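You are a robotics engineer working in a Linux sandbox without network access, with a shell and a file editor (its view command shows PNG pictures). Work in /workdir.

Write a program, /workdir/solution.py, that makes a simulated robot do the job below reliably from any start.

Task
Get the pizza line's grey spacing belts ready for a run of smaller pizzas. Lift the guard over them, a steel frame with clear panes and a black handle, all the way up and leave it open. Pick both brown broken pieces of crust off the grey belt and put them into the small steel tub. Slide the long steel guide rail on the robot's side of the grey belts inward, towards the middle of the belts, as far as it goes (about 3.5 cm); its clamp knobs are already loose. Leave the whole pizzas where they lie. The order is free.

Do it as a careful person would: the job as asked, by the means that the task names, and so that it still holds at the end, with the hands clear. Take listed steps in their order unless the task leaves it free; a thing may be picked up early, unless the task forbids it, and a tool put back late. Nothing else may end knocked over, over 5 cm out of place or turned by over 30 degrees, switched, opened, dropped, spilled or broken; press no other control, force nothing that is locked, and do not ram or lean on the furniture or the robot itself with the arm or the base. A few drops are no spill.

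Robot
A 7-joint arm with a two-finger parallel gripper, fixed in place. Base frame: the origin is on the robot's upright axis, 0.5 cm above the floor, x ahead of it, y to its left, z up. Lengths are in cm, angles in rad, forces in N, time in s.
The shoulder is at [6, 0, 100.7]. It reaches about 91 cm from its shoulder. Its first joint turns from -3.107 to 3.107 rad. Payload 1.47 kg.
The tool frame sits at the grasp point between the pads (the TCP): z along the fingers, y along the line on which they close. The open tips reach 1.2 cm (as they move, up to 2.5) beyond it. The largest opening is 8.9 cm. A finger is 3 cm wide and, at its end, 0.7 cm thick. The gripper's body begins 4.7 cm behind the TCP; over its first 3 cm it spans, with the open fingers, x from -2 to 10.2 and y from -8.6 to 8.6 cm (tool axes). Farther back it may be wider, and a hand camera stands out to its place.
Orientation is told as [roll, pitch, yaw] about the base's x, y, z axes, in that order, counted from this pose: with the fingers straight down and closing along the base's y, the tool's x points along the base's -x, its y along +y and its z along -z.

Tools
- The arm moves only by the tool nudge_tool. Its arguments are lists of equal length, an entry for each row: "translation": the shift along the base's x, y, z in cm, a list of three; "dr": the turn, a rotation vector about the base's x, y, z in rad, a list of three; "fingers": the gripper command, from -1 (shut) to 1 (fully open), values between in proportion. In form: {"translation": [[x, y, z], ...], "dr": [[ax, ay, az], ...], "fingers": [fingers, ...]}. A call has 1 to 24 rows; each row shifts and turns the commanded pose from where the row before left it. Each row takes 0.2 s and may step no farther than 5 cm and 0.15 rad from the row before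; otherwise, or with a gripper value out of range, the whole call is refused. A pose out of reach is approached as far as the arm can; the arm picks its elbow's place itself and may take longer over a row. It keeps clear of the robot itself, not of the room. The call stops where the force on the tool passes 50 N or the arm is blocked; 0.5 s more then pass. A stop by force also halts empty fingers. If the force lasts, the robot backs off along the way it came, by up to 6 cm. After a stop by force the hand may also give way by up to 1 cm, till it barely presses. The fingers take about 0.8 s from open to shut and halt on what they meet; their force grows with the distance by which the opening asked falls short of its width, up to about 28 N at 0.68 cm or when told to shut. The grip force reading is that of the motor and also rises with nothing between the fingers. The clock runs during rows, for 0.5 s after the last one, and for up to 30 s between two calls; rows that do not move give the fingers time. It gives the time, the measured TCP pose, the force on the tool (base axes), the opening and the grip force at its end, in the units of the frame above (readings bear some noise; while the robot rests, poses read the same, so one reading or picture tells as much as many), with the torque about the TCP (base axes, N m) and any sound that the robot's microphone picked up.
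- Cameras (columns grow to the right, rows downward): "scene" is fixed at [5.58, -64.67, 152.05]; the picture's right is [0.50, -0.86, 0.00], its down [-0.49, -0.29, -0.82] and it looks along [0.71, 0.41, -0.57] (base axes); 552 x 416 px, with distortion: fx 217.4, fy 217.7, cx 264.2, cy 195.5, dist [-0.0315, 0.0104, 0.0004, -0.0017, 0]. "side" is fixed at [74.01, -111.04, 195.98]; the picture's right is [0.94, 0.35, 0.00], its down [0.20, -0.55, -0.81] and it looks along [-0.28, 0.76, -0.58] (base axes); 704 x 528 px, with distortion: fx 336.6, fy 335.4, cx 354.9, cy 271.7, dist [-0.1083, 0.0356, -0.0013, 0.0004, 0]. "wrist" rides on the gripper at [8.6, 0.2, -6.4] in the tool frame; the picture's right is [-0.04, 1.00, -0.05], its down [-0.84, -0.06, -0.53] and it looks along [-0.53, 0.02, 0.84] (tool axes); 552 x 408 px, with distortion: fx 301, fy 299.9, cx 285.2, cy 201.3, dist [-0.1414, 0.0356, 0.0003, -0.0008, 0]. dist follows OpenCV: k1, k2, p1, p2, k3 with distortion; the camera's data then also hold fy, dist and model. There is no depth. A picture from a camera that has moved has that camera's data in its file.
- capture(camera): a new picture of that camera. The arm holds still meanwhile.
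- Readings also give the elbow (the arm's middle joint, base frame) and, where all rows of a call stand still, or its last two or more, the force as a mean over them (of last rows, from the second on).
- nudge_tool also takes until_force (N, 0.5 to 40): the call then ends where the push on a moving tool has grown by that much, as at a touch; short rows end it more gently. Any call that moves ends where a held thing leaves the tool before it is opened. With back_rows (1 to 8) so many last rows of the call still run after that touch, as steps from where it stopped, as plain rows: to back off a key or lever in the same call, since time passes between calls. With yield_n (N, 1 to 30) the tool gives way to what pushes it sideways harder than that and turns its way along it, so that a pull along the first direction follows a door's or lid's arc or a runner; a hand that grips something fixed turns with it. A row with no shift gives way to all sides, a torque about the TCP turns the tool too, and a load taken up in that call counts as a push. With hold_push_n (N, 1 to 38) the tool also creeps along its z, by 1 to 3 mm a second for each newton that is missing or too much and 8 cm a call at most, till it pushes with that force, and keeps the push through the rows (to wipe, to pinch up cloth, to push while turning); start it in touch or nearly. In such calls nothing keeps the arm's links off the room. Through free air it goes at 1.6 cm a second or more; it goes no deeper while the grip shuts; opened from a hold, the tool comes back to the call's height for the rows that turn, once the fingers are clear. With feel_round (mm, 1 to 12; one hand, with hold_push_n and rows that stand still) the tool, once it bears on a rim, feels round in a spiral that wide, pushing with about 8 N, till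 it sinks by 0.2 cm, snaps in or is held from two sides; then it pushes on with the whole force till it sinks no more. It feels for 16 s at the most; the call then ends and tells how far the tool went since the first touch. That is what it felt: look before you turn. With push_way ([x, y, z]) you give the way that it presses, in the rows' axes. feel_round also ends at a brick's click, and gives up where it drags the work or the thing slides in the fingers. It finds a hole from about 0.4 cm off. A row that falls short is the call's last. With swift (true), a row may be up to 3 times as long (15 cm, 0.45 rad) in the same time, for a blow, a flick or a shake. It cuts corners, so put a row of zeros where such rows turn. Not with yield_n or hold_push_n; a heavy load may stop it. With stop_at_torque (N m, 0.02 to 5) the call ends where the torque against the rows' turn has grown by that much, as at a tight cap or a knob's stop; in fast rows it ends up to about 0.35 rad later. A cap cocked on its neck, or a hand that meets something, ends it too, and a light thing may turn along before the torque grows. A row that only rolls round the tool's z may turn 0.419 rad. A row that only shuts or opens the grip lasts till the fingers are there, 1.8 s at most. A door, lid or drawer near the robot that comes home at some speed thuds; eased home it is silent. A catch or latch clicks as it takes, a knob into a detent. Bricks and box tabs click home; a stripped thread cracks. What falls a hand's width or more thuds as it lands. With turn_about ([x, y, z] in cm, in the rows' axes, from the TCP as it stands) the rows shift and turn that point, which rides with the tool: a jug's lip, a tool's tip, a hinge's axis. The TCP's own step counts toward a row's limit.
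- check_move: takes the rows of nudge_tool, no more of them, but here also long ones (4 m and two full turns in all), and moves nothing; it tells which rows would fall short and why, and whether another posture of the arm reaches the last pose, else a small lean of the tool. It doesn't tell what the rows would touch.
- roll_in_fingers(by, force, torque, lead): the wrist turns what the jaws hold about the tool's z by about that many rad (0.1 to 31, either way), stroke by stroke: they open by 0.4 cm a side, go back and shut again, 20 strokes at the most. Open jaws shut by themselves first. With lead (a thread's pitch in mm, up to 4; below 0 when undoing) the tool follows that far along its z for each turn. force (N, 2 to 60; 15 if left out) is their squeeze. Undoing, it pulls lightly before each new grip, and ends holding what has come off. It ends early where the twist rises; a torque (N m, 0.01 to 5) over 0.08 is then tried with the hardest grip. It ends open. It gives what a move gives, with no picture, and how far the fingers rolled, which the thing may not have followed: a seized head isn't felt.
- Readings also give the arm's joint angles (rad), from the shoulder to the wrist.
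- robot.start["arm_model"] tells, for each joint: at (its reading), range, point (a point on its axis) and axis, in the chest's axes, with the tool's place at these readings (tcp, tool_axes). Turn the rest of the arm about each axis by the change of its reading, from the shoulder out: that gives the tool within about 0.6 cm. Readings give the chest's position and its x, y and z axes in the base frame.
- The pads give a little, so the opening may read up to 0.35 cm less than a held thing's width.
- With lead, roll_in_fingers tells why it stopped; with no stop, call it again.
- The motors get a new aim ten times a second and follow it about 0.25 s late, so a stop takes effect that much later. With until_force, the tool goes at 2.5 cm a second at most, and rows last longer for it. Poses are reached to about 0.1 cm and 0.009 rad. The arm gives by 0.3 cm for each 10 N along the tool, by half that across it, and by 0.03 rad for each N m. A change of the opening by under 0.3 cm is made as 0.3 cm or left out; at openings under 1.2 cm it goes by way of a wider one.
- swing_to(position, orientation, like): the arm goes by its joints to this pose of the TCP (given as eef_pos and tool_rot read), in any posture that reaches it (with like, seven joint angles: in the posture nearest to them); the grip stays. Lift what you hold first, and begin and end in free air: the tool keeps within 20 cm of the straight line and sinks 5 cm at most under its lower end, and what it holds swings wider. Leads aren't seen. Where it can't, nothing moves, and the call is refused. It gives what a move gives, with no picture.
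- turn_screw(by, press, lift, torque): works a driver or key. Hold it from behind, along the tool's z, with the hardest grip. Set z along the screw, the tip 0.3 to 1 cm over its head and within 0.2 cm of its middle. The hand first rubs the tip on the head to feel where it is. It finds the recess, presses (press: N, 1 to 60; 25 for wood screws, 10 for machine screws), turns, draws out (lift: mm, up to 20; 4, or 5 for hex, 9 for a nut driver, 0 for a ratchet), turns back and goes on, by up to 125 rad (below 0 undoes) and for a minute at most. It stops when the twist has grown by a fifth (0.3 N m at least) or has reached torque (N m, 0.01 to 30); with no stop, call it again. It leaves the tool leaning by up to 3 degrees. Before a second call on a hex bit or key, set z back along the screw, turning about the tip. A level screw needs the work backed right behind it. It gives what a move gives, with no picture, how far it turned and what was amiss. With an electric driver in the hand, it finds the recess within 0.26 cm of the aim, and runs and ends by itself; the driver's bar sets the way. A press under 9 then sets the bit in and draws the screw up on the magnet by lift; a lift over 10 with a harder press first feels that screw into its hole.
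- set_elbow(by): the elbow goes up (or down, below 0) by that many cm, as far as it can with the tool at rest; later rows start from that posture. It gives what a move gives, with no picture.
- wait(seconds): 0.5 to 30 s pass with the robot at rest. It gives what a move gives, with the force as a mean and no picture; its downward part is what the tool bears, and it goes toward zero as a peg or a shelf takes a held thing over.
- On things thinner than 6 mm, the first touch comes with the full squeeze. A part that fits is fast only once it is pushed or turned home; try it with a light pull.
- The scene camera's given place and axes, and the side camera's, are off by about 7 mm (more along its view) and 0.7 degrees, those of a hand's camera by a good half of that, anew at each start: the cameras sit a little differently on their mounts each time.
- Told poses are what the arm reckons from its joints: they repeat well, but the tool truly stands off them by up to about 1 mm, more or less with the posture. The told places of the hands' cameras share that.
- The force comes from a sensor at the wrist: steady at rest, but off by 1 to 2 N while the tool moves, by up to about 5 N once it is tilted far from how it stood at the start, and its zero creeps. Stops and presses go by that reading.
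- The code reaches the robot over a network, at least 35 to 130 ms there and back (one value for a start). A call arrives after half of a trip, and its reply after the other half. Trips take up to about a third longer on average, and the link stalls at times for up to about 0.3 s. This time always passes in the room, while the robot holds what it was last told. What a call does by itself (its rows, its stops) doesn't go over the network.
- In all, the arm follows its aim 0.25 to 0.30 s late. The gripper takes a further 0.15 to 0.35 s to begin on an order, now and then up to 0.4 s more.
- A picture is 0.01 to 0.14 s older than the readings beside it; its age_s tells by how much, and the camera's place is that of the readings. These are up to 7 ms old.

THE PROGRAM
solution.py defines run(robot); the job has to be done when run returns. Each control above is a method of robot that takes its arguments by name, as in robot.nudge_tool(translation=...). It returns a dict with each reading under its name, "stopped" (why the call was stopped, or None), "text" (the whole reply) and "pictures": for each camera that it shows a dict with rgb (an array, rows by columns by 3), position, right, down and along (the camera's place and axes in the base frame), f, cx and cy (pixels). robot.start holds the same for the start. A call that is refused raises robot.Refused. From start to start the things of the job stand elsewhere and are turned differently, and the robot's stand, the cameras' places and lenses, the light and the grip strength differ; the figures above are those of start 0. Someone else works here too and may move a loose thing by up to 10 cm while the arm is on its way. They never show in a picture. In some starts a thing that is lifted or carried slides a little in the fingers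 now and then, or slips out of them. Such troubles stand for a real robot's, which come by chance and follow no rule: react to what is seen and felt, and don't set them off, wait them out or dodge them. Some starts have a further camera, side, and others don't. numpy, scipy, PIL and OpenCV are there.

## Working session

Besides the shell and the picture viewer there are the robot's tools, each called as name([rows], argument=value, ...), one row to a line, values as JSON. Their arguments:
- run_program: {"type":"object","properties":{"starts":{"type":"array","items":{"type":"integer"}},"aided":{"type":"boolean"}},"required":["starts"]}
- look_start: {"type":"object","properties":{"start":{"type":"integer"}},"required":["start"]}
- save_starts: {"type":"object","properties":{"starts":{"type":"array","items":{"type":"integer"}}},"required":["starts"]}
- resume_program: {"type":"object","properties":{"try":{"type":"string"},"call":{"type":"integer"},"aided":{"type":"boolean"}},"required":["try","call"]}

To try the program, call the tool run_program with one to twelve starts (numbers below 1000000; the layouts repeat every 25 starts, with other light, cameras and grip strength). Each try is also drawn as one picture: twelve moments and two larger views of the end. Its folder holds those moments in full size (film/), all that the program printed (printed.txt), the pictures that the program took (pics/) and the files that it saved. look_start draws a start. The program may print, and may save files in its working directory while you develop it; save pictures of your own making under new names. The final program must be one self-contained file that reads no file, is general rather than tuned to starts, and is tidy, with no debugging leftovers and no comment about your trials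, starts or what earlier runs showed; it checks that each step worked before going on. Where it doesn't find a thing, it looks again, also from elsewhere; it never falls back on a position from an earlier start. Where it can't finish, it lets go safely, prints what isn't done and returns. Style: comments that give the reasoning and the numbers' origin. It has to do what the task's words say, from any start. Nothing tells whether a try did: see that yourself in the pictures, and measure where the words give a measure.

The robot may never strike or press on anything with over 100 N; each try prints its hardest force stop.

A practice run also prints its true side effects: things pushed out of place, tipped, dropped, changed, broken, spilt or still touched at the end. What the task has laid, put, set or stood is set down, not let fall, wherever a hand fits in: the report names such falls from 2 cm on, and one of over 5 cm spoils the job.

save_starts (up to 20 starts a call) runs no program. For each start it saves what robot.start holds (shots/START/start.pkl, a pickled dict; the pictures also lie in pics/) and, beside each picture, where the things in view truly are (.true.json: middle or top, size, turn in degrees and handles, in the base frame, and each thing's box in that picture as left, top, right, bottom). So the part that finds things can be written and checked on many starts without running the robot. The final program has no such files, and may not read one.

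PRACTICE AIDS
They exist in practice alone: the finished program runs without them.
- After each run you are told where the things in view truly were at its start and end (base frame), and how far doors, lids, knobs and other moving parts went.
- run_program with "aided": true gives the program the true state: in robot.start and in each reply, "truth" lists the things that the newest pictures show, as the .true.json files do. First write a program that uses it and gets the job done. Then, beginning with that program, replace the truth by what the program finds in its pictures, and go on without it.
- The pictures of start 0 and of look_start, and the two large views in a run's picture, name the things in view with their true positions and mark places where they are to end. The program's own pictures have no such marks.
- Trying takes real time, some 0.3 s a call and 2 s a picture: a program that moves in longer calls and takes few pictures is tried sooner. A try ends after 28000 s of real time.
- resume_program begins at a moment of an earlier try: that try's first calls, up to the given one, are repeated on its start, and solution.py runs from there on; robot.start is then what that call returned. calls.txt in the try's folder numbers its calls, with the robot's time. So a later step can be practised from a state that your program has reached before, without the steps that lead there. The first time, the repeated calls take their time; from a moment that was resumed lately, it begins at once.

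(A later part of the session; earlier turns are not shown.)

```bash
cd /workdir && cat mk.sh && wc -l src/*.py && cat src/p1.py
```

```text
cat src/p1.py src/p2.py src/p3.py src/devhook.py $1 > solution.py; python3 -m py_compile solution.py
   74 src/devhook.py
  567 src/p1.py
  291 src/p2.py
  463 src/p3.py
   18 src/stub.py
 1413 total
"""Get the pizza line ready: open the guard, clear the two crusts, slide the rail in.

The line is one rigid machine, so the program first finds where it stands and then works in
the line's own frame (cm):
    x  across the belts, away from the robot; 0 at the post that carries the guide rail
    y  along the belts, from the blue belt towards the guard; 0 at the same post
    z  up; 0 on the belts
The machine's and the hand's dimensions were measured by triangulation with the robot's cameras.
Whatever can stand differently (the machine, guard, rail, crusts, tub, pizzas) is looked for.
"""
import heapq
import itertools
import warnings
from collections import namedtuple

import cv2
import numpy as np
from scipy import ndimage
from scipy.optimize import least_squares
from scipy.spatial.transform import Rotation


class Trouble(Exception):
    """A step did not work; the message says what was seen or felt."""


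# ------------------------------------------------------------------------------------ geometry

Pose = namedtuple('Pose', 'at axes')        # TCP and the tool's axes as columns
X, Y, Z = np.eye(3)
FINGERS_DOWN = np.diag([-1.0, 1.0, -1.0])   # the tool's axes where tool_rot reads zero


def turn(vector):
    """Rotation matrix (or matrices) of a rotation vector."""
    return Rotation.from_rotvec(vector).as_matrix()


def turn_between(first, second):
    """Rotation vector (or vectors) that takes the first axes to the second."""
    return Rotation.from_matrix(second @ np.swapaxes(first, -1, -2)).as_rotvec()


def length(vectors):
    return np.linalg.norm(vectors, axis=-1)


def unit(vectors):
    return vectors / length(vectors)[..., None]


def bearing(vector):
    """Compass angle of a vector in degrees."""
    return np.degrees(np.arctan2(vector[1], vector[0]))


def level(heading):
    """Level unit vector at a compass angle in degrees."""
    return np.array([np.cos(np.radians(heading)), np.sin(np.radians(heading)), 0.0])


def aim(heading, tilt, roll=0.0):
    """Tool axes with the fingers tilted from straight down towards a heading (degrees).

    Without roll the fingers close along a level line and the hand camera is on top.
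    """
    return Rotation.from_euler('ZYZ', [heading, 180 - tilt, 180 + roll], degrees=True).as_matrix()


def subdivide(poses, step, angle):
    """The same path, first pose included, in straight steps of at most step cm and angle rad."""
    fine = [poses[0]]
    for first, second in zip(poses, poses[1:]):
        shift, spin = second.at - first.at, turn_between(first.axes, second.axes)
        count = int(max(length(shift) / step, length(spin) / angle)) + 1
        fine += [Pose(first.at + shift * part, turn(spin * part) @ first.axes)
                 for part in np.arange(1, count + 1) / count]
    return fine


def shifted(pose, shift):
    return Pose(pose.at + shift, pose.axes)


def tool_pose(reading):
    """The pose that a reading tells, in the base frame."""
    axes = Rotation.from_euler('xyz', reading['tool_rot']).as_matrix() @ FINGERS_DOWN
    return Pose(np.array(reading['eef_pos']), axes)


class Solid:
    """A box whose edges along one of its axes may be rounded, up to a full cylinder."""

    def __init__(self, xs, ys, zs, radius=0.0, along=2, origin=(0, 0, 0), axes=np.eye(3)):
        spans = np.array([xs, ys, zs], float)
        order = [(along + 1) % 3, (along + 2) % 3, along]
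        self.middle = origin + axes @ spans.mean(axis=1)
        self.half = (np.ptp(spans, axis=1) / 2)[order] - [radius, radius, 0]
        self.axes, self.radius = axes[:, order], radius

    def distance(self, points):
        """Signed distance of points from the surface, below zero inside."""
        def corner(a, b):
            return np.hypot(np.maximum(a, 0), np.maximum(b, 0)) + np.minimum(np.maximum(a, b), 0)
        out = np.abs((points - self.middle) @ self.axes) - self.half
        return corner(corner(out[..., 0], out[..., 1]) - self.radius, out[..., 2])


def nearest(parts, without, points, far=10.0):
    """Distance of points from named groups of solids; beyond far it does not matter."""
    middle = points.reshape(-1, 3).mean(axis=0)
    within = length(points - middle).max() + far
    distance = np.full(points.shape[:-1], far)
    for solid in (solid for name in parts if name not in without for solid in parts[name]):
        if solid.distance(middle) < within:
            distance = np.minimum(distance, solid.distance(points))
    return distance


# --------------------------------------------------------------------------------- the machine

BELT_HEIGHT = 90.0                          # over the base; the stand differs by about 1 cm
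HINGE = np.array([61.35, 0.0, 36.5])        # the guard turns about y through this point
GUARD_OPEN = 52.0                           # degrees from shut to its stop
RAIL_TRAVEL = 3.5                           # from the task
RAIL_TOP, RAIL_OUTER, RAIL_INNER = 4.6, -1.3, 2.1
RAIL_KINK, RAIL_FLARE = -9.5, 9.0           # before this y the rail flares out by 9 degrees
PIZZA_RADIUS, PIZZA_TOP = 14.0, 2.1
CRUST_TOP = 1.3
TUB_HALF, TUB_HEIGHT, TUB_CORNER = np.array([9.6, 8.45]), 7.7, 3.0   # outside of its rim
TUB_FLOOR = 0.5

FIXED_PARTS = {
    'belts': [Solid((-9, 48), (-150, 130), (-90, 0))],
    'frame': [
        Solid((-15, -9), (-38, 130), (-90, -6)),                # beam beside the grey belts
        Solid((-21, -12), (-6, 20), (-30, -14)),                # air knobs and their hoses
        Solid((-9, -5), (-150, -37.6), (0, 3.9)),               # white guides of the blue belt
        Solid((39, 70), (-150, -37.6), (0, 3.9)),
        Solid((-30.4, -8.4), (-150, -37.6), (-21, 9), 6, 1),    # covers beside the blue belt
        Solid((43, 66), (-150, -37.6), (-21, 9), 6, 1),
        Solid((35, 46), (-36, 130), (0, RAIL_TOP)),             # far guide rail
        Solid((58, 100), (-25, 130), (-90, 40)),                # control cabinet
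        Solid((-14.4, 48), (1.5, 3.3), (13.7, 15.5), 0.9, 0),   # cross rod and its upright
        Solid((-14.5, -12.3), (1.4, 3.6), (-10, 15.5), 1.1),
        Solid((17.6, 20.4), (0.8, 3.6), (10.8, 21), 1.4),       # clamp of the sensor rod
        Solid((18.1, 19.7), (-33.4, 45), (17.1, 18.7), 0.8, 1),  # sensor rod and its cable
        Solid((18.1, 19.7), (-27, 3), (18.4, 20.2), 0.8, 1),
        Solid((16.5, 22), (-29.3, -25.8), (9.5, 20)),           # laser eye on its plate
    ]}
GUARD_PARTS = {                                                 # as it stands when shut
    'guard': [
        Solid((-19, -15), (-6.8, 95), (-10.6, 22)),             # front
        Solid((0, 18.5), (-6.8, 95), (-9, 0), origin=(-19, 0, 22), axes=turn(-Y * np.pi / 4)),
        Solid((-6, 60), (-6.8, 95), (23, 35.5)),                # roof with its end plates
        Solid((-17, -8), (-7, 0), (-10, -5))],                  # tongue of the safety switch
    'handle': [Solid((-23.8, -19), (-2.7, 15.7), (-5.5, -3))]}


def on_guard(points, angle):
    """Where points of the shut guard are when it is open by angle degrees (broadcasts)."""
    cos, sin = np.cos(np.radians(angle)), np.sin(np.radians(angle))
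    x, y, z = np.moveaxis(points - HINGE, -1, 0)
    return HINGE + np.stack(np.broadcast_arrays(x * cos + z * sin, y, z * cos - x * sin), axis=-1)


def handle_bar(y):
    """Middle of the handle's bowed bar on the shut guard; its posts are at y = -1.4 and 14.4."""
    y = np.asarray(y, float)
    return np.stack([-22.9 + 1.3 * ((y - 6.5) / 7.9) ** 2, y, np.full_like(y, -4.25)], axis=-1)


Tub = namedtuple('Tub', 'at heading scale')
Crust = namedtuple('Crust', 'at heading length width')          # at: on the surface beneath it


class Line:
    """Where the machine stands, the state of its movable parts, and the room they leave."""

    def __init__(self, place):
        self.move_to(place)
        self.guard = (0.0, 15.0)            # the angles that it may stand at: shut or ajar
        self.doubt = 0.0                    # how far the place may be off
        self.rail = 0.0
        self.tub = None
        self.pizzas = []
        self.crusts = []                    # those that the hand is not going for

    def move_to(self, place):
        """place: the frame's origin (x, y, z) and its turn (rad) in the robot's base frame."""
        self.place = np.array(place, float)
        self.origin, self.axes = self.place[:3], turn(Z * self.place[3])

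    def from_base(self, pose):
        return Pose((pose.at - self.origin) @ self.axes, self.axes.T @ pose.axes)

    def to_base(self, pose):
        return Pose(self.origin + self.axes @ pose.at, self.axes @ pose.axes)

    def stand(self):
        base = self.from_base(Pose(np.zeros(3), np.eye(3)))
        on_base = dict(origin=base.at, axes=base.axes)
        return {'stand': [Solid((-13.5, -5.5), (12.5, 20.5), (70, 150), 4, **on_base),  # mast
                          Solid((-16, 2), (6, 27), (148, 162), **on_base),              # its head
                          Solid((-18, 24), (-20, 24), (0, 75), **on_base),              # plate
                          Solid((-1, 13), (-7, 7), (75, 88), 7, **on_base)]}            # arm's foot

    def parts(self):
        slid = X * self.rail
        parts = dict(
            FIXED_PARTS,
            rail=[Solid((RAIL_OUTER, RAIL_INNER), (RAIL_KINK, 100), (0, RAIL_TOP), origin=slid),
                  Solid((RAIL_OUTER, RAIL_INNER), (-26.2, 0), (0, RAIL_TOP),
                        origin=slid + Y * RAIL_KINK, axes=turn(-Z * np.radians(RAIL_FLARE)))],
            clamp=[Solid((-1, 1.2), (-1, 1.2), (0, 14), 1.1, origin=slid),
                   Solid((-2, 2.4), (-3.4, 5), (12.5, 19.5), origin=slid)],
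            pizza=[Solid((-PIZZA_RADIUS, PIZZA_RADIUS), (-PIZZA_RADIUS, PIZZA_RADIUS),
                         (0, PIZZA_TOP), PIZZA_RADIUS, origin=middle) for middle in self.pizzas],
            crust=[Solid((-c.length / 2, c.length / 2), (-c.width / 2, c.width / 2), (0, CRUST_TOP),
                         origin=c.at, axes=turn(Z * np.radians(c.heading))) for c in self.crusts])
        if self.tub is None:                # until it is seen it may be anywhere on the blue belt
            parts['tub'] = [Solid((-7, 41), (-110, -48), (0, 8.2))]
        else:                               # four walls, as thick as the rim and the draft
            (a, b), top = TUB_HALF * self.tub.scale, (0, TUB_HEIGHT * self.tub.scale)
            on_tub = dict(origin=self.tub.at, axes=turn(Z * np.radians(self.tub.heading)))
            parts['tub'] = [wall for s in (-1, 1) for wall in (
                Solid((s * (a - 1.8), s * a), (-b, b), top, **on_tub),
                Solid((-a, a), (s * (b - 1.8), s * b), top, **on_tub))]
        return parts

    def distance(self, points, without=(), guard=None):
        """Distance of points from the nearest part; guard may give one angle for each point."""
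        angles = np.linspace(*self.guard, 1 + int(np.ptp(self.guard) / 4))
        machine = [nearest(self.parts(), without, points)]
        machine += [nearest(GUARD_PARTS, without, on_guard(points, -angle))
                    for angle in (angles if guard is None else [guard])]
        return np.minimum(np.min(machine, axis=0) - self.doubt, nearest(self.stand(), (), points))


# ---------------------------------------------------------------------------- the arm and hand

WIDEST = 8.9
FINGER_HALF = 1.5                           # half a finger's width


def tip_reach(opening):
    """How far the tips stand beyond the TCP: the linkage draws them back as it opens."""
    return np.interp(opening, [0, 2.7, 4.9, 7, WIDEST], [2.5, 2.45, 2.25, 1.85, 1.2])


def lowest_corner(axes, opening):
    """From the TCP to the middle between the lowest corners of the fingers."""
    return axes @ [-FINGER_HALF, 0, tip_reach(opening)]


def hand_balls(opening):
    """The fingers and the rest of the hand as balls: rows of x, y, z, radius in tool axes."""
    pad, tip, both = opening / 2, tip_reach(opening), (-1, 1)
    fingers = [(x, s * (pad + 0.35), z, 0.4) for x in (-1.2, 0, 1.2) for s in both
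               for z in (tip - 0.3, 0.5)]
    fingers += [(x, s * (pad + 0.6), -1.2, 0.7) for x in (-0.9, 0.9) for s in both]
    body = [(0, s * (pad + 1.8), -3.0, 1.4) for s in both]                          # linkage
    body += [(0, s * (0.8 * pad + 4.1), -4.9, 1.1) for s in both]
    body += [(0, y, -6.6, 2.3) for y in (-3.2, 0, 3.2)]                             # housing
    body += [(0, s * y, z, r) for s in both for y, z, r in ((2.5, -9.3, 2.9), (1.6, -12, 3.4))]
    body += [(0, 0, z, 3.9) for z in np.arange(-26, -13, 2)]                        # wrist
    body += [(0, -4.4, -16, 1.3)]                                                   # plug
    body += [(-5.1, s, z, 0.8) for s in both for z in (-9, -11.3)]                  # back block
    body += [(x, s * 0.9, z, 0.5) for s in both                                     # camera
             for x, z in ((9.45, -7.15), (10.3, -8.6), (8.65, -9.55), (7.8, -8.1))]
    body += [(9.05, 0, -8.35, 1.3)]
    body += [(3.6 + 0.85 * k, 0, -12.2 + 0.55 * k, 0.65) for k in range(6)]         # its strut
    return np.array(fingers), np.array(body)


class Arm:
    """Kinematics from robot.start['arm_model'], for many postures at once."""

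    def __init__(self, start, line):
        model, chest = start['arm_model'], np.array(start['chest position'])
        self.line = line
        self.rest = np.array(model['at'])
        self.points = np.array(model['point']) + chest
        self.axes = unit(np.array(model['axis']))
        self.tool = Pose(np.array(model['tcp']) + chest,
                         Rotation.from_matrix(np.array(model['tool_axes']).T).as_matrix())
        # Stay off the joints' ends, and do not fold the elbow or the wrist onto the arm itself.
        self.low, self.high = np.array(model['range']).T + [[0.08], [-0.08]]
        self.high[3], self.low[5], self.high[5] = 2.85, -1.2, 2.5

    def forward(self, joints):
        """TCPs, tool axes, and a point on and the direction of each joint's axis."""
        base = self.line.from_base(Pose(np.zeros(3), np.eye(3)))
        shift, spin = np.tile(base.at, (len(joints), 1)), np.tile(base.axes, (len(joints), 1, 1))
        points, axes = [], []
        for point, axis, change in zip(self.points, self.axes, (joints - self.rest).T):
            points.append(shift + spin @ point)
            axes.append(spin @ axis)
            spin = spin @ turn(np.outer(change, axis))
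            shift = points[-1] - spin @ point
        return (shift + spin @ self.tool.at, spin @ self.tool.axes,
                np.stack(points, axis=1), np.stack(axes, axis=1))

    def shoulder(self):
        return (self.points[1] - self.line.origin) @ self.line.axes

    def spare_reach(self, pose):
        """The wrist is 24.7 cm behind the TCP, 7.6 aside, and 64.9 from the shoulder at most."""
        back = pose.axes.T @ (pose.at - self.shoulder()) - 24.7 * Z
        return 64.9 - np.hypot(back[2], length(back[:2]) - 7.6)

    def strain(self, joints):
        """How far postures are from plain ones: twisted, leaning far back or tightly folded."""
        return (0.15 * np.abs(joints[..., [2, 4]]).sum(axis=-1)
                + 3 * np.maximum(-0.7 - joints[..., 1], 0) + 3 * np.maximum(joints[..., 3] - 2.5, 0))

    def solve(self, joints, pose, rounds):
        """Step postures to a pose by least joint motion, as the robot does along its rows."""
        for done in range(rounds + 1):
            at, tool, points, axes = self.forward(joints)
            error = np.hstack([(pose.at - at) / 30, turn_between(tool, pose.axes)])  # 30 cm ~ 1 rad
            if done == rounds or length(error).max() < 5e-4:
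                return joints, length(error) < 3e-3
            slope = np.concatenate([np.cross(axes, at[:, None] - points) / 30, axes], axis=2)
            damped = slope.transpose(0, 2, 1) @ slope + 3e-4 * np.eye(6)
            step = (slope @ np.linalg.solve(damped, error[..., None]))[..., 0]
            step /= np.maximum(1, np.abs(step).max(axis=1, keepdims=True) / 0.4)
            joints = np.clip(joints + step, self.low, self.high)

    def postures(self, pose, now):
        """Different postures that reach a pose, with the elbow swung to either side."""
        ahead = np.radians(bearing(self.line.to_base(pose).at - self.points[1]))
        seeds = [now] + [[ahead - 0.6 * swing, lean, swing, 1.5, twist, 0.8, roll - twist]
                         for swing in np.linspace(-1.5, 1.5, 9) for lean in (-0.4, 0.6)
                         for twist in (-1.5, 0, 1.5) for roll in (-1.5, 1.5)]
        joints, reached = self.solve(np.clip(seeds, self.low, self.high), pose, 30)
        joints = joints[reached]
        return joints[np.sort(np.unique(np.round(joints / 0.2), axis=0, return_index=True)[1])]

    def trace(self, joints, poses):
        """The joint paths (posture, step, joint) of those postures that can follow the poses."""
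        paths = joints[:, None]
        for pose in poses[1:]:
            if not len(paths):
                break
            joints, reached = self.solve(paths[:, -1], pose, 8)
            smooth = np.abs(joints - paths[:, -1]).max(axis=1) < 0.45
            paths = np.concatenate([paths, joints[:, None]], axis=1)[reached & smooth]
        return paths

    def link_balls(self, joints):
        """The links from the upper arm to the wrist as balls: middles and radii."""
        _, _, points, axes = self.forward(joints)
        shoulder, elbow, wrist = points[:, 1], points[:, 3], points[:, 4]
        upper, elbow_pin, fore, wrist_pin = (axes[:, k] for k in (2, 3, 4, 5))
        heel = wrist - 27 * fore
        rods = [(shoulder + 14 * upper, shoulder + 20 * upper, 6.0, 2),
                (elbow + elbow_pin, elbow - 7 * elbow_pin, 5.2, 3),
                (heel - 7 * elbow_pin, heel, 5.2, 3),
                (heel + 4 * fore, wrist - 15 * fore, 5.0, 3),
                (wrist - 11 * fore - 3.5 * wrist_pin, wrist - 5.5 * wrist_pin, 4.3, 4),
                (wrist - 2.5 * wrist_pin, wrist, 4.2, 2)]
        middles = [a + (b - a) * part for a, b, _, count in rods
                   for part in np.linspace(0, 1, count)]
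        return np.stack(middles, axis=1), np.array([r for *_, r, n in rods for _ in range(n)])


NO_LOAD = np.zeros((0, 4))
Plan = namedtuple('Plan', 'room joints')        # the links' least clearance; where to begin
Way = namedtuple('Way', 'cost poses opening')   # cost: its drawbacks, on the scale of 1 / clearance


class Hand:
    """Moves the robot in the line's frame, on ways that are checked against the machine."""

    def __init__(self, robot, line):
        self.robot, self.line = robot, line
        self.arm = Arm(robot.start, line)
        self.reading = robot.start
        self.aimed = line.to_base(self.pose)        # the pose and the opening last commanded
        self.asked = min(self.opening, WIDEST)
        self.load = NO_LOAD                 # what the fingers hold, as balls in tool axes
        self.trail = []                     # poses passed since the last swing
        self.refused = []                   # postures that the robot would not swing to
        self.random = np.random.default_rng(0)

    @property
    def pose(self):
        return self.line.from_base(tool_pose(self.reading))

    @property
    def joints(self):
        return np.array(self.reading['joint angles'])

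    @property
    def opening(self):
        return self.reading['gripper_width']

    @property
    def force(self):
        return np.array(self.reading['wrist_force']) @ self.line.axes

    def hand_room(self, poses, opening, touching=(), guard=None):
        """The hand's clearance at each pose; the fingers may touch the parts that are named."""
        at, axes = np.array([p.at for p in poses]), np.array([p.axes for p in poses])
        guard = None if guard is None else np.asarray(guard)[:, None]
        fingers, body = hand_balls(opening)
        rooms = []
        for balls, without in ((np.vstack([fingers, self.load]), touching), (body, ())):
            middles = at[:, None] + balls[:, :3] @ axes.transpose(0, 2, 1)
            rooms.append((self.line.distance(middles, without, guard) - balls[:, 3]).min(axis=1))
        return np.minimum(*rooms)

    def arm_room(self, paths, guard=None):
        """The links' clearance at each step of joint paths (path, step, joint)."""
        middles, radii = self.arm.link_balls(paths.reshape(-1, 7))
        middles = middles.reshape(*paths.shape[:2], -1, 3)
        guard = None if guard is None else np.asarray(guard)[:, None]
        room = (self.line.distance(middles, guard=guard) - radii).min(axis=2)
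        return np.min([room] + [10 * (length(paths - bad) - 0.2) for bad in self.refused], axis=0)

    def plan(self, poses, guard=None, from_here=False):
        """The best posture in which to begin a path of close-set poses, or None."""
        first = self.joints[None] if from_here else self.arm.postures(poses[0], self.joints)
        paths = self.arm.trace(first, poses)
        if not len(paths):
            return None
        room = self.arm_room(paths, guard).min(axis=1)
        slack = np.minimum(paths - self.arm.low, self.arm.high - paths).min(axis=(1, 2))
        change = length(paths[:, 0] - self.joints)
        strain = self.arm.strain(paths).mean(axis=1)
        # Clearance counts up to 3.5 cm; then come free joints, a plain posture and a short way.
        merit = np.minimum(room, 3.5) + 4 * np.minimum(slack, 0.2) - strain - 0.15 * change
        best = np.argmax(merit)
        return Plan(room[best], paths[best, 0]) if room[best] > 0.3 else None

    def choose(self, ways, touching=(), from_here=False):
        """The way with the least cost and risk that the arm can follow, and its plan."""
        spare = [min(map(self.arm.spare_reach, way.poses[from_here:])) for way in ways]
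        queue = [(way.cost + 0.5 / spare[k], k, None)
                 for k, way in enumerate(ways) if spare[k] > 0.3]
        heapq.heapify(queue)
        tries = 60                          # of the arm's postures, which take the most time
        while queue and tries:              # a way is rated only while it could still be the best
            cost, k, known = heapq.heappop(queue)
            if isinstance(known, Plan):
                return ways[k], known
            if known is None:
                poses = subdivide(ways[k].poses, 1.0, 0.06)
                room = np.minimum(self.hand_room(poses, ways[k].opening, touching), 3)
                if room.min() > (min(0.1, room[0] - 0.05) if from_here else 0.1):
                    risk = 1 / np.maximum(room, 0.1) - 1 / 3
                    heapq.heappush(queue, (cost + risk.max() + risk.mean(), k, poses))
            else:
                tries -= 1
                plan = self.plan(known, from_here=from_here)
                if plan:
                    heapq.heappush(queue, (cost + max(0, 2 / plan.room - 2 / 3), k, plan))
        planned = [entry for entry in queue if isinstance(entry[2], Plan)]
        return (ways[min(planned)[1]], min(planned)[2]) if planned else (None, None)

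    def room(self, postures):
        """The clearance of hand and links in each posture; none where the hand nears the arm."""
        at, axes, points, _ = self.arm.forward(postures)
        return np.min([self.hand_room(list(map(Pose, at, axes)), self.opening),
                       self.arm_room(postures[None])[0], length(at - points[:, 1]) - 19], axis=0)

    def route(self, goal):
        """Postures to swing through: random ways grow from both ends until two of them meet."""
        ends = np.array([self.joints, goal])
        end_room = self.room(ends)
        if end_room[1] < 0:
            raise Trouble('no room for the arm there')

        def is_clear(first, second):        # 3 cm off everything; less only near a cramped end
            path = np.linspace(first, second, int(np.abs(second - first).max() / 0.05) + 2)
            wanted = (end_room - 0.3 + 2 * length(path[:, None] - ends)).min(axis=1)
            return (self.room(path) > np.minimum(wanted, 3)).all()

        trees = [[[end]] for end in ends]
        way = list(ends) if is_clear(*ends) else None
        for attempt in range(1000):
            if way:
                break
            mine, other = trees[attempt % 2], trees[1 - attempt % 2]
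            target = ends[0] + (goal - ends[0]) * self.random.random()
            target = np.clip(target + self.random.normal(0, 0.6, 7), self.arm.low, self.arm.high)
            stem = min(mine, key=lambda w: length(w[-1] - target))
            tip = stem[-1] + (target - stem[-1]) / max(1, length(target - stem[-1]) / 0.4)
            if is_clear(stem[-1], tip):
                mine.append(stem + [tip])
                rest = min(other, key=lambda w: length(w[-1] - tip))
                if is_clear(tip, rest[-1]):
                    way = (mine[-1] + rest[::-1])[::-1 if attempt % 2 else 1]
        if not way:
            raise Trouble('no clear way for the arm')
        corners, k = [], 0
        while k < len(way) - 1:             # leave out every corner that is not needed
            k = next(n for n in range(len(way) - 1, k, -1) if n == k + 1 or is_clear(way[k], way[n]))
            corners.append(way[k])
        return corners

    def swing(self, goal):
        """Take up a posture, in hops so short that the robot goes straight by its joints."""
        for _ in range(3):
            corners = [self.joints, *self.route(goal)]
            hops = [hop for a, b in zip(corners, corners[1:])
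                    for hop in np.linspace(a, b, int(np.abs(b - a).max() / 0.7) + 2)[1:]]
            if all(map(self.hop, hops)):
                return
        raise Trouble('the robot refuses to swing there')

    def hop(self, joints):
        at, axes, _, _ = self.arm.forward(joints[None])
        pose = self.line.to_base(Pose(at[0], axes[0]))
        with warnings.catch_warnings():     # at a gimbal lock any of the answers will do
            warnings.simplefilter('ignore')
            angles = Rotation.from_matrix(pose.axes @ FINGERS_DOWN).as_euler('xyz')
        try:
            self.reading = self.robot.swing_to(position=pose.at.tolist(),
                                               orientation=angles.tolist(), like=joints.tolist())
        except self.robot.Refused:
            self.refused.append(joints)
            return False
        if self.reading['stopped']:
            self.aimed = self.line.to_base(self.pose)
            raise Trouble(f'a swing was stopped: {self.reading["stopped"]}')
        self.aimed, self.trail = pose, [self.pose]
        return True

    def follow(self, poses, step=2.5, **options):
        """Run along straight lines through the poses; gives why it stopped early, or None."""
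        fine = subdivide([self.aimed, *map(self.line.to_base, poses)], step, step * 0.04)
        for begin in range(0, len(fine) - 1, 24):
            rows = list(zip(fine[begin:], fine[begin + 1:begin + 25]))
            self.reading = self.robot.nudge_tool(
                translation=[(b.at - a.at).tolist() for a, b in rows],
                dr=[turn_between(a.axes, b.axes).tolist() for a, b in rows],
                fingers=[2 * self.asked / WIDEST - 1] * len(rows), **options)
            self.aimed = rows[-1][1]
            if self.reading['stopped'] or length(self.aimed.at - self.reading['eef_pos']) > 2:
                self.aimed = self.line.to_base(self.pose)
                return self.reading['stopped'] or 'the arm fell short'
        self.trail += poses
        return None

    def move(self, poses, step=2.5, **options):
        """Like follow, where nothing should be met."""
        stopped = self.follow(poses, step, **options)
        if stopped:
            raise Trouble(f'a move was stopped: {stopped}')

    def go(self, pose):
        """Bring the tool to a pose in free air; False if that is cramped or awkward to reach."""
        if self.arm.spare_reach(pose) < 1 or self.hand_room([pose], self.opening)[0] < 3:
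            return False
        plan = self.plan([pose])
        if plan is None or plan.room < 3 or self.arm.strain(plan.joints) > 0.4:
            return False
        self.swing(plan.joints)
        return True

    def grip(self, opening):
        if abs(opening - self.asked) > 0.3:         # the gripper makes no smaller change
            self.asked = opening
            self.reading = self.robot.nudge_tool(translation=[[0, 0, 0]], dr=[[0, 0, 0]],
                                                 fingers=[2 * opening / WIDEST - 1])
```

```bash
cd /workdir && cat src/p2.py
```

```text
# -------------------------------------------------------------------------------------- seeing

BLUE = -0.35            # warmth half way between the blue belt and steel
WARM = 0.12
MAP_STEP = 0.15
BLUE_NEAR, BLUE_FAR, BLUE_END, GUIDE_TOP = -4.9, 38.9, -29.85, 3.9


DBG = []
class View:
    """A picture with its camera; points are given in the line's frame.

    For the hand's camera, reading is the arm's last one. Once it is known how far that camera
    sits from its told place (lens_error, in tool axes), the fingers are left out of the picture.
    """

    def __init__(self, picture, line, reading=None, lens_error=None):
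        self.line, self.reading = line, reading
        self.in_base = Pose(np.array(picture['position']),
                            np.array([picture[axis] for axis in ('right', 'down', 'along')]).T)
        self.matrix = np.array([[picture['f'], 0, picture['cx']],
                                [0, picture.get('fy', picture['f']), picture['cy']], [0, 0, 1.0]])
        self.distortion = np.array(picture.get('dist', np.zeros(5)), float)
        rgb = cv2.GaussianBlur(np.asarray(picture['rgb'], np.float32), (0, 0), 0.8)
        red, green, blue = np.moveaxis(rgb, -1, 0)
        # Ratios do not change with the light; the offsets keep the grain of dark places out.
        self.light = np.log(rgb.max(axis=2) + 10)
        self.warmth = (red - blue) / (red + blue + 30)      # steel 0, blue belt -0.7, crust 0.4
        self.warmth -= np.median(np.r_[0, self.warmth[np.abs(self.warmth) < 0.15]])  # colour cast
        self.redness = (red - green) / (red + green + 30)
        self.free = np.zeros(red.shape, np.uint8)           # where the room is to be seen
        self.free[2:-2, 2:-2] = 1
        if lens_error is not None:
            self.in_base = shifted(self.in_base, tool_pose(reading).axes @ lens_error)
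            self.cover_fingers(reading['gripper_width'])

    @property
    def pose(self):
        return self.line.from_base(self.in_base)

    def on_tool(self, points):
        tool = self.line.from_base(tool_pose(self.reading))
        return tool.at + points @ tool.axes.T

    def cover_fingers(self, opening):
        finger, linkage = ((tip_reach(opening) + 0.2, 1), (-1.5, 1.7)), ((-1.4, 2.3), (-6, 7))
        for side, part in itertools.product((-1, 1), (finger, linkage)):
            corners = np.array([(x, side * (opening / 2 + y), z) for x in (-1.6, 1.6)
                                for z, thickness in part for y in (-0.2, thickness)])
            outline = cv2.convexHull(np.int32(self.pixels(self.on_tool(corners))))
            cv2.fillConvexPoly(self.free, outline, 0)

    def pixels(self, points):
        """Where points show; those behind the camera or far aside land outside the picture."""
        local = (points - self.pose.at) @ self.pose.axes
        depth = np.maximum(local[..., 2], length(local[..., :2]) / 2.5)
        x, y = local[..., 0] / depth, local[..., 1] / depth
        k1, k2, p1, p2, k3 = self.distortion
        r2 = x * x + y * y
        gain = 1 + r2 * (k1 + r2 * (k2 + r2 * k3)) + 2 * (p2 * x + p1 * y)
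        bent = np.stack([x * gain + p2 * r2, y * gain + p1 * r2], axis=-1)
        return bent * np.diag(self.matrix)[:2] + self.matrix[:2, 2]

    def rays(self, mask):
        """Directions, in the base frame, of the pixels of a mask."""
        pixels = np.argwhere(mask)[:, None, ::-1].astype(float)
        if not len(pixels):
            return np.zeros((0, 3))
        flat = cv2.undistortPointsIter(pixels, self.matrix, self.distortion, None, None,
                                       (cv2.TERM_CRITERIA_COUNT, 30, 0))[:, 0]
        return np.c_[flat, np.ones(len(flat))] @ self.in_base.axes.T

    def sample(self, image, points):
        """The image's values at points; NaN where they are out of sight."""
        where = np.moveaxis(self.pixels(points), -1, 0)[::-1]
        return ndimage.map_coordinates(np.where(self.free, image, np.nan), where, order=1, cval=np.nan)


def search(score, guess, spans, steps):
    """The parameters that score best on a grid round a guess and on two finer ones; the score."""
    spans, steps = np.array(spans, float), np.array(steps, float)
    for _ in range(3):
        offsets = np.meshgrid(*map(np.arange, -spans, spans + steps / 2, steps))
        grid = guess + np.stack(offsets, axis=-1).reshape(-1, len(guess))
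        scores = np.concatenate([score(part) for part in np.array_split(grid, 1 + len(grid) // 1000)])
        guess, spans, steps = grid[np.argmax(scores)], steps, steps / 3
    return guess, scores.max()


def find_lens_error(view):
    """How far the hand's camera sits from its told place, by the open fingertips' outline."""
    pad, tip = view.reading['gripper_width'] / 2, tip_reach(view.reading['gripper_width'])
    outside, inside = [], []
    for side in (-1, 1):
        corners = np.array([(1, pad + 0.7, tip - 2), (1, pad + 0.7, tip), (1, pad, tip),
                            (-1, pad, tip), (-1, pad, tip - 2)]) * [FINGER_HALF, side, 1]
        for first, second in zip(view.on_tool(corners), view.on_tool(corners[1:])):
            outward = side * unit(np.cross(first - view.pose.at, second - first))
            for part, reach in itertools.product((0.25, 0.5, 0.75), (0.05, 0.15)):
                outside.append(first + (second - first) * part + outward * reach)
                inside.append(first + (second - first) * part - outward * reach)

    def contrast(errors):
        shifts = (view.on_tool(errors) - view.on_tool(np.zeros(3)))[:, None]
        step = view.sample(view.light, outside - shifts) - view.sample(view.light, inside - shifts)
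        return np.nan_to_num(np.tanh(step)).mean(axis=1)

    error, score = search(contrast, np.zeros(3), [2.4] * 3, [0.2] * 3)
    return error if score > 0.4 else None   # black on grey gives 0.65, a chance match 0.3


def belt_outline(views):
    """Eyes and rays (base frame) to the blue belt's outline: that of each largest blue patch."""
    eyes, rays = [], []
    for view in views:
        blue = view.warmth < BLUE
        solid = ndimage.binary_opening(view.warmth < 1.4 * BLUE, iterations=2)
        patches, _ = ndimage.label(ndimage.binary_dilation(solid, iterations=6))   # across the seam
        belt = patches == 1 + np.argmax(np.bincount(patches.ravel(), minlength=2)[1:])
        edge = ndimage.binary_dilation(blue) & ~ndimage.binary_erosion(blue)
        rays.append(view.rays(belt & edge & (view.free > 0) & (belt.mean() > 0.015)))
        eyes.append(np.broadcast_to(view.in_base.at, rays[-1].shape))
    return np.vstack(eyes), np.vstack(rays)


def belt_margins(outline, place):
    """How far inside the blue belt's near side, far side and end rays pass, were the line there.

    A side is bounded by the foot of its white guide or by the guide's top, whichever hides more.
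    """
    axes = turn(Z * place[3])
    eyes, rays = (outline[0] - place[:3]) @ axes, outline[1] @ axes
    slopes = rays / np.minimum(rays[:, 2:], -0.05)
    foot, top = (eyes + slopes * (z - eyes[:, 2:]) for z in (0, GUIDE_TOP))
    return np.array([np.minimum(foot[:, 0], top[:, 0]) - BLUE_NEAR,
                     BLUE_FAR - np.maximum(foot[:, 0], top[:, 0]), BLUE_END - foot[:, 1]])


def guess_place(outline):
    """For every turn of the line, lay its belt against the outline's outer points; the best fit."""
    best, place = 0, None
    for angle in np.radians(np.arange(0, 360, 1.5)) if len(outline[0]) else ():
        margins = belt_margins(outline, np.array([0, 0, BELT_HEIGHT, angle]))[:, ::3]
        near, far, end = np.percentile(margins, (0.5, 2, 5, 10, 18), axis=1).T
        for x, y in itertools.product(np.r_[near, -far], -end):
            inside = (margins + [[-x], [x], [y]]).min(axis=0)
            score = np.sum(np.abs(inside) < 2) - np.sum(inside < -2)
            if x > 0 and score > best:      # the robot stands on the near side
                best, place = score, np.r_[turn(Z * angle) @ [x, y, BELT_HEIGHT], angle]
    return place


def find_place(views, close):
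    """The line's place, or None. Only close views tell its height: by the belt's width."""
    outline = belt_outline(views)
    place = guess_place(outline)
    if place is None:
        return None
    change, scale = np.zeros(4), np.array([1, 1, close, 0.02])
    for tolerance in (1, 0.5, 0.25) if close else (2, 1):       # tub and pizza must not pull
        change = least_squares(lambda c: belt_margins(outline, place + c * scale).min(axis=0),
                               change, loss='arctan', f_scale=tolerance).x
    margins = belt_margins(outline, place + change * scale) / (2 * tolerance)
    near, far, end = np.mean((margins < 1) & (margins.min(axis=0) > -1), axis=1)
    DBG.append((near, far, end))
    # About half of the outline is the belt's own; the rest runs round tub, pizza and seam.
    sure = near + far > 0.2 and end > 0.01 and (min(near, far) > 0.03 or not close)
    return place + change * scale if sure else None


def find_guard(view):
    """The guard's angle, by its black handle on the lighter steel of its frame; or None."""
    ends = handle_bar([-1.4, 14.4])
    # Points on the handle and all round it; the fourth number is a step across the line of sight.
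    black = [(*point, off) for point in handle_bar(np.linspace(-2, 15, 12)) for off in (-0.5, 0, 0.3)]
    black += [(*end + X * foot, off) for end in ends for foot in (0, 1.1, 2.2) for off in (-0.6, 0, 0.4)]
    steel = [(*point, off) for point in handle_bar(np.linspace(2, 11, 8)) for off in (-2, -1.25, 1.25, 2)]
    steel += [(*end + 1.3 * X + Y * side * beyond, off) for side, end in zip((-1, 1), ends)
              for beyond in (2.8, 3.6) for off in (-0.8, 0, 0.8)]
    points = np.array(black + steel)

    def gap(guesses):                       # between the darkest steel and the lightest black
        middles = on_guard(points[:, :3], guesses[:, :1]) + guesses[:, 1:, None] * Y
        across = unit(np.cross(middles - view.pose.at, Y))
        light = np.ma.masked_invalid(view.sample(view.light, middles + across * points[:, 3:]))
        light = (light - light.mean(axis=1)[:, None]) / np.hypot(light.std(axis=1), 0.1)[:, None]
        return (np.percentile(light[:, len(black):].filled(0.5), 10, axis=1)
                - np.percentile(light[:, :len(black)].filled(-0.5), 85, axis=1)
                - 4 * np.maximum(np.ma.getmaskarray(light).mean(axis=1) - 0.1, 0))

    (angle, shift), score = search(gap, [GUARD_OPEN / 2, 0], [GUARD_OPEN / 2 + 3, 1.5], [0.1, 0.3])
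    DBG.append((shift, score, search(lambda g: gap(g) - 9 * (abs(g[:, 0] - angle) < 1.5), [GUARD_OPEN / 2, 0], [GUARD_OPEN / 2 + 3, 1.5], [0.1, 0.3])[1]))
    # The sheen on the bar's upper side makes it look 0.2 degrees low.
    return max(angle + 0.2, 0.0) if score > 0.3 else None


def find_tub(view):
    """The tub, by its steel rim against the blue belt, or None."""
    angles = np.radians(np.arange(0, 360, 9))
    half = TUB_HALF - TUB_CORNER
    ring = np.c_[np.cos(angles), np.sin(angles)] * 11.5
    outward = unit(ring - np.clip(ring, -half, half))
    rim = np.clip(ring, -half, half) + outward * TUB_CORNER
    blue = np.clip((BLUE - view.warmth) * 4 + 0.5, 0, 1)
    steel = (1 - blue) * (view.warmth < 0.15)

    def match(guesses):
        axes = turn(np.outer(np.radians(guesses[:, 2]), Z)) * guesses[:, 3, None, None]

        def seen(image, reach):
            points = np.c_[rim + outward * reach, np.full(len(rim), TUB_HEIGHT - 0.3)]
            points = points @ axes.transpose(0, 2, 1) + (guesses[:, :3] * [1, 1, 0])[:, None]
            return np.nan_to_num(view.sample(image, points))

        return np.mean([seen(steel, -reach) * seen(blue, reach) - seen(blue, -reach - 1)
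                        for reach in (0.25, 0.9)], axis=(0, 2)) - 8 * (guesses[:, 3] - 1) ** 2

    (x, y, heading, _), _ = search(match, [17, -70, 0, 1], [18, 24, 90, 0], [1.5, 1.5, 15, 0.01])
    (x, y, heading, scale), score = max(
        (search(match, [x, y, heading + other, 1], [0.8, 0.8, 3, 0.06], [0.4, 0.4, 3, 0.02])
         for other in (0, 90)), key=lambda found: found[1])
    DBG.append(score)
    return Tub(np.array([x, y, 0]), heading, scale) if score > 0.35 else None


def find_pizzas(view, known):
    """The known pizzas' middles, brought up to date by the warm discs that this picture shows."""
    ring = np.array([level(heading) for heading in range(0, 360, 10)])
    warm, found = np.clip((view.warmth - 0.05) * 8, 0, 1), []

    def apart(middles):
        return np.all([length(middles - other) > 1.7 * PIZZA_RADIUS for other in found], axis=0)

    def match(middles):
        inside, outside = ([view.sample(warm, middles[:, None] + Z + ring * (PIZZA_RADIUS + side * reach))
                            for reach in (0.3, 1)] for side in (-1, 1))
        return np.nan_to_num(np.subtract(inside, outside)).mean(axis=(0, 2)) * apart(middles)

    while True:
        middle, score = search(match, [18, -15, 0], [12, 45, 0], [1, 1, 1e-3])
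        if score < 0.25:                    # less than a quarter of a circle does not place it
            return found + [old for old in known if apart(old)]
        found.append(middle)


def map_points(xs, ys, z):
    """A level grid of points."""
    return np.stack(np.meshgrid(np.arange(*xs, MAP_STEP), np.arange(*ys, MAP_STEP), z), axis=-1)[:, :, 0]


def find_crusts(view):
    """The crusts in plain sight outside the tub: small warm patches on a map of the belts."""
    line, crusts = view.line, []
    points = map_points((BLUE_NEAR, BLUE_FAR), (-95, 40), CRUST_TOP / 2)
    warmth = view.sample(view.warmth, points)
    warm = warmth > WARM
    higher = points + (view.pose.at - points) * (PIZZA_TOP - CRUST_TOP / 2) / view.pose.at[2]
    for middle, sight in itertools.product(line.pizzas, (points, higher)):
        warm &= length((sight - middle)[..., :2]) > PIZZA_RADIUS + 0.3
    if line.tub:
        warm &= length(points - line.tub.at) > TUB_HALF[1] - 1
    disc = cv2.getStructuringElement(cv2.MORPH_ELLIPSE, (7, 7))       # drops rims and cables
    patches, count = ndimage.label(cv2.morphologyEx(np.uint8(warm), cv2.MORPH_OPEN, disc))
    for patch in (patches == k + 1 for k in range(count)):
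        (x, y), sides, heading = cv2.minAreaRect(np.float32(points[patch][:, :2]))
        spread = np.linalg.eigh(np.cov(points[patch][:, :2].T))
        middle = points[patch].mean(axis=0)
        around = warmth[cv2.dilate(np.uint8(patch), disc) > patch]
        sight = np.linspace(middle, view.pose.at, 60)[:-5]
        DBG.append(np.r_[middle[:2], x, y, sorted(sides), np.sqrt(12 * spread[0]), patch.sum() * MAP_STEP ** 2, np.median(warmth[patch]), np.median(view.sample(view.redness, points[patch])), np.mean(around < WARM), line.distance(sight, ('belts', 'crust', 'pizza')).min()])
        if (1.2 < min(sides) < 4.5 and 2.8 < max(sides) < 9 and np.mean(around < WARM) > 0.6
                and line.distance(sight, ('belts', 'crust', 'pizza')).min() > 0.4):
            crusts.append(Crust(middle * [1, 1, 0], bearing(spread[1][:, 1]), *np.sqrt(12 * spread[0])[::-1]))
    return crusts


def holds_crust(view):
    """Whether the gap between the pads, at the corner that pinches, is filled with crust."""
    corner = lowest_corner(np.eye(3), view.reading['gripper_width'])
    points = corner + np.array([(x, 0, -z) for x in np.arange(0.1, 1.6, 0.2) for z in (0.2, 0.6, 1)])
    DBG.append(np.nanpercentile(view.sample(view.warmth, view.on_tool(points)), (10, 50, 90)))
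    return np.mean(view.sample(view.warmth, view.on_tool(points)) > 1.5 * WARM) > 0.4


def crust_area(view, tub):
    """Square centimetres of the tub's floor that are covered with crust; its walls only mirror."""
    a, b = TUB_HALF * tub.scale - 2.6
    points = tub.at + map_points((-a, a), (-b, b), TUB_FLOOR + CRUST_TOP / 2) @ turn(Z * np.radians(tub.heading)).T
    return np.sum(view.sample(view.warmth, points) > 1.5 * WARM) * MAP_STEP ** 2
```

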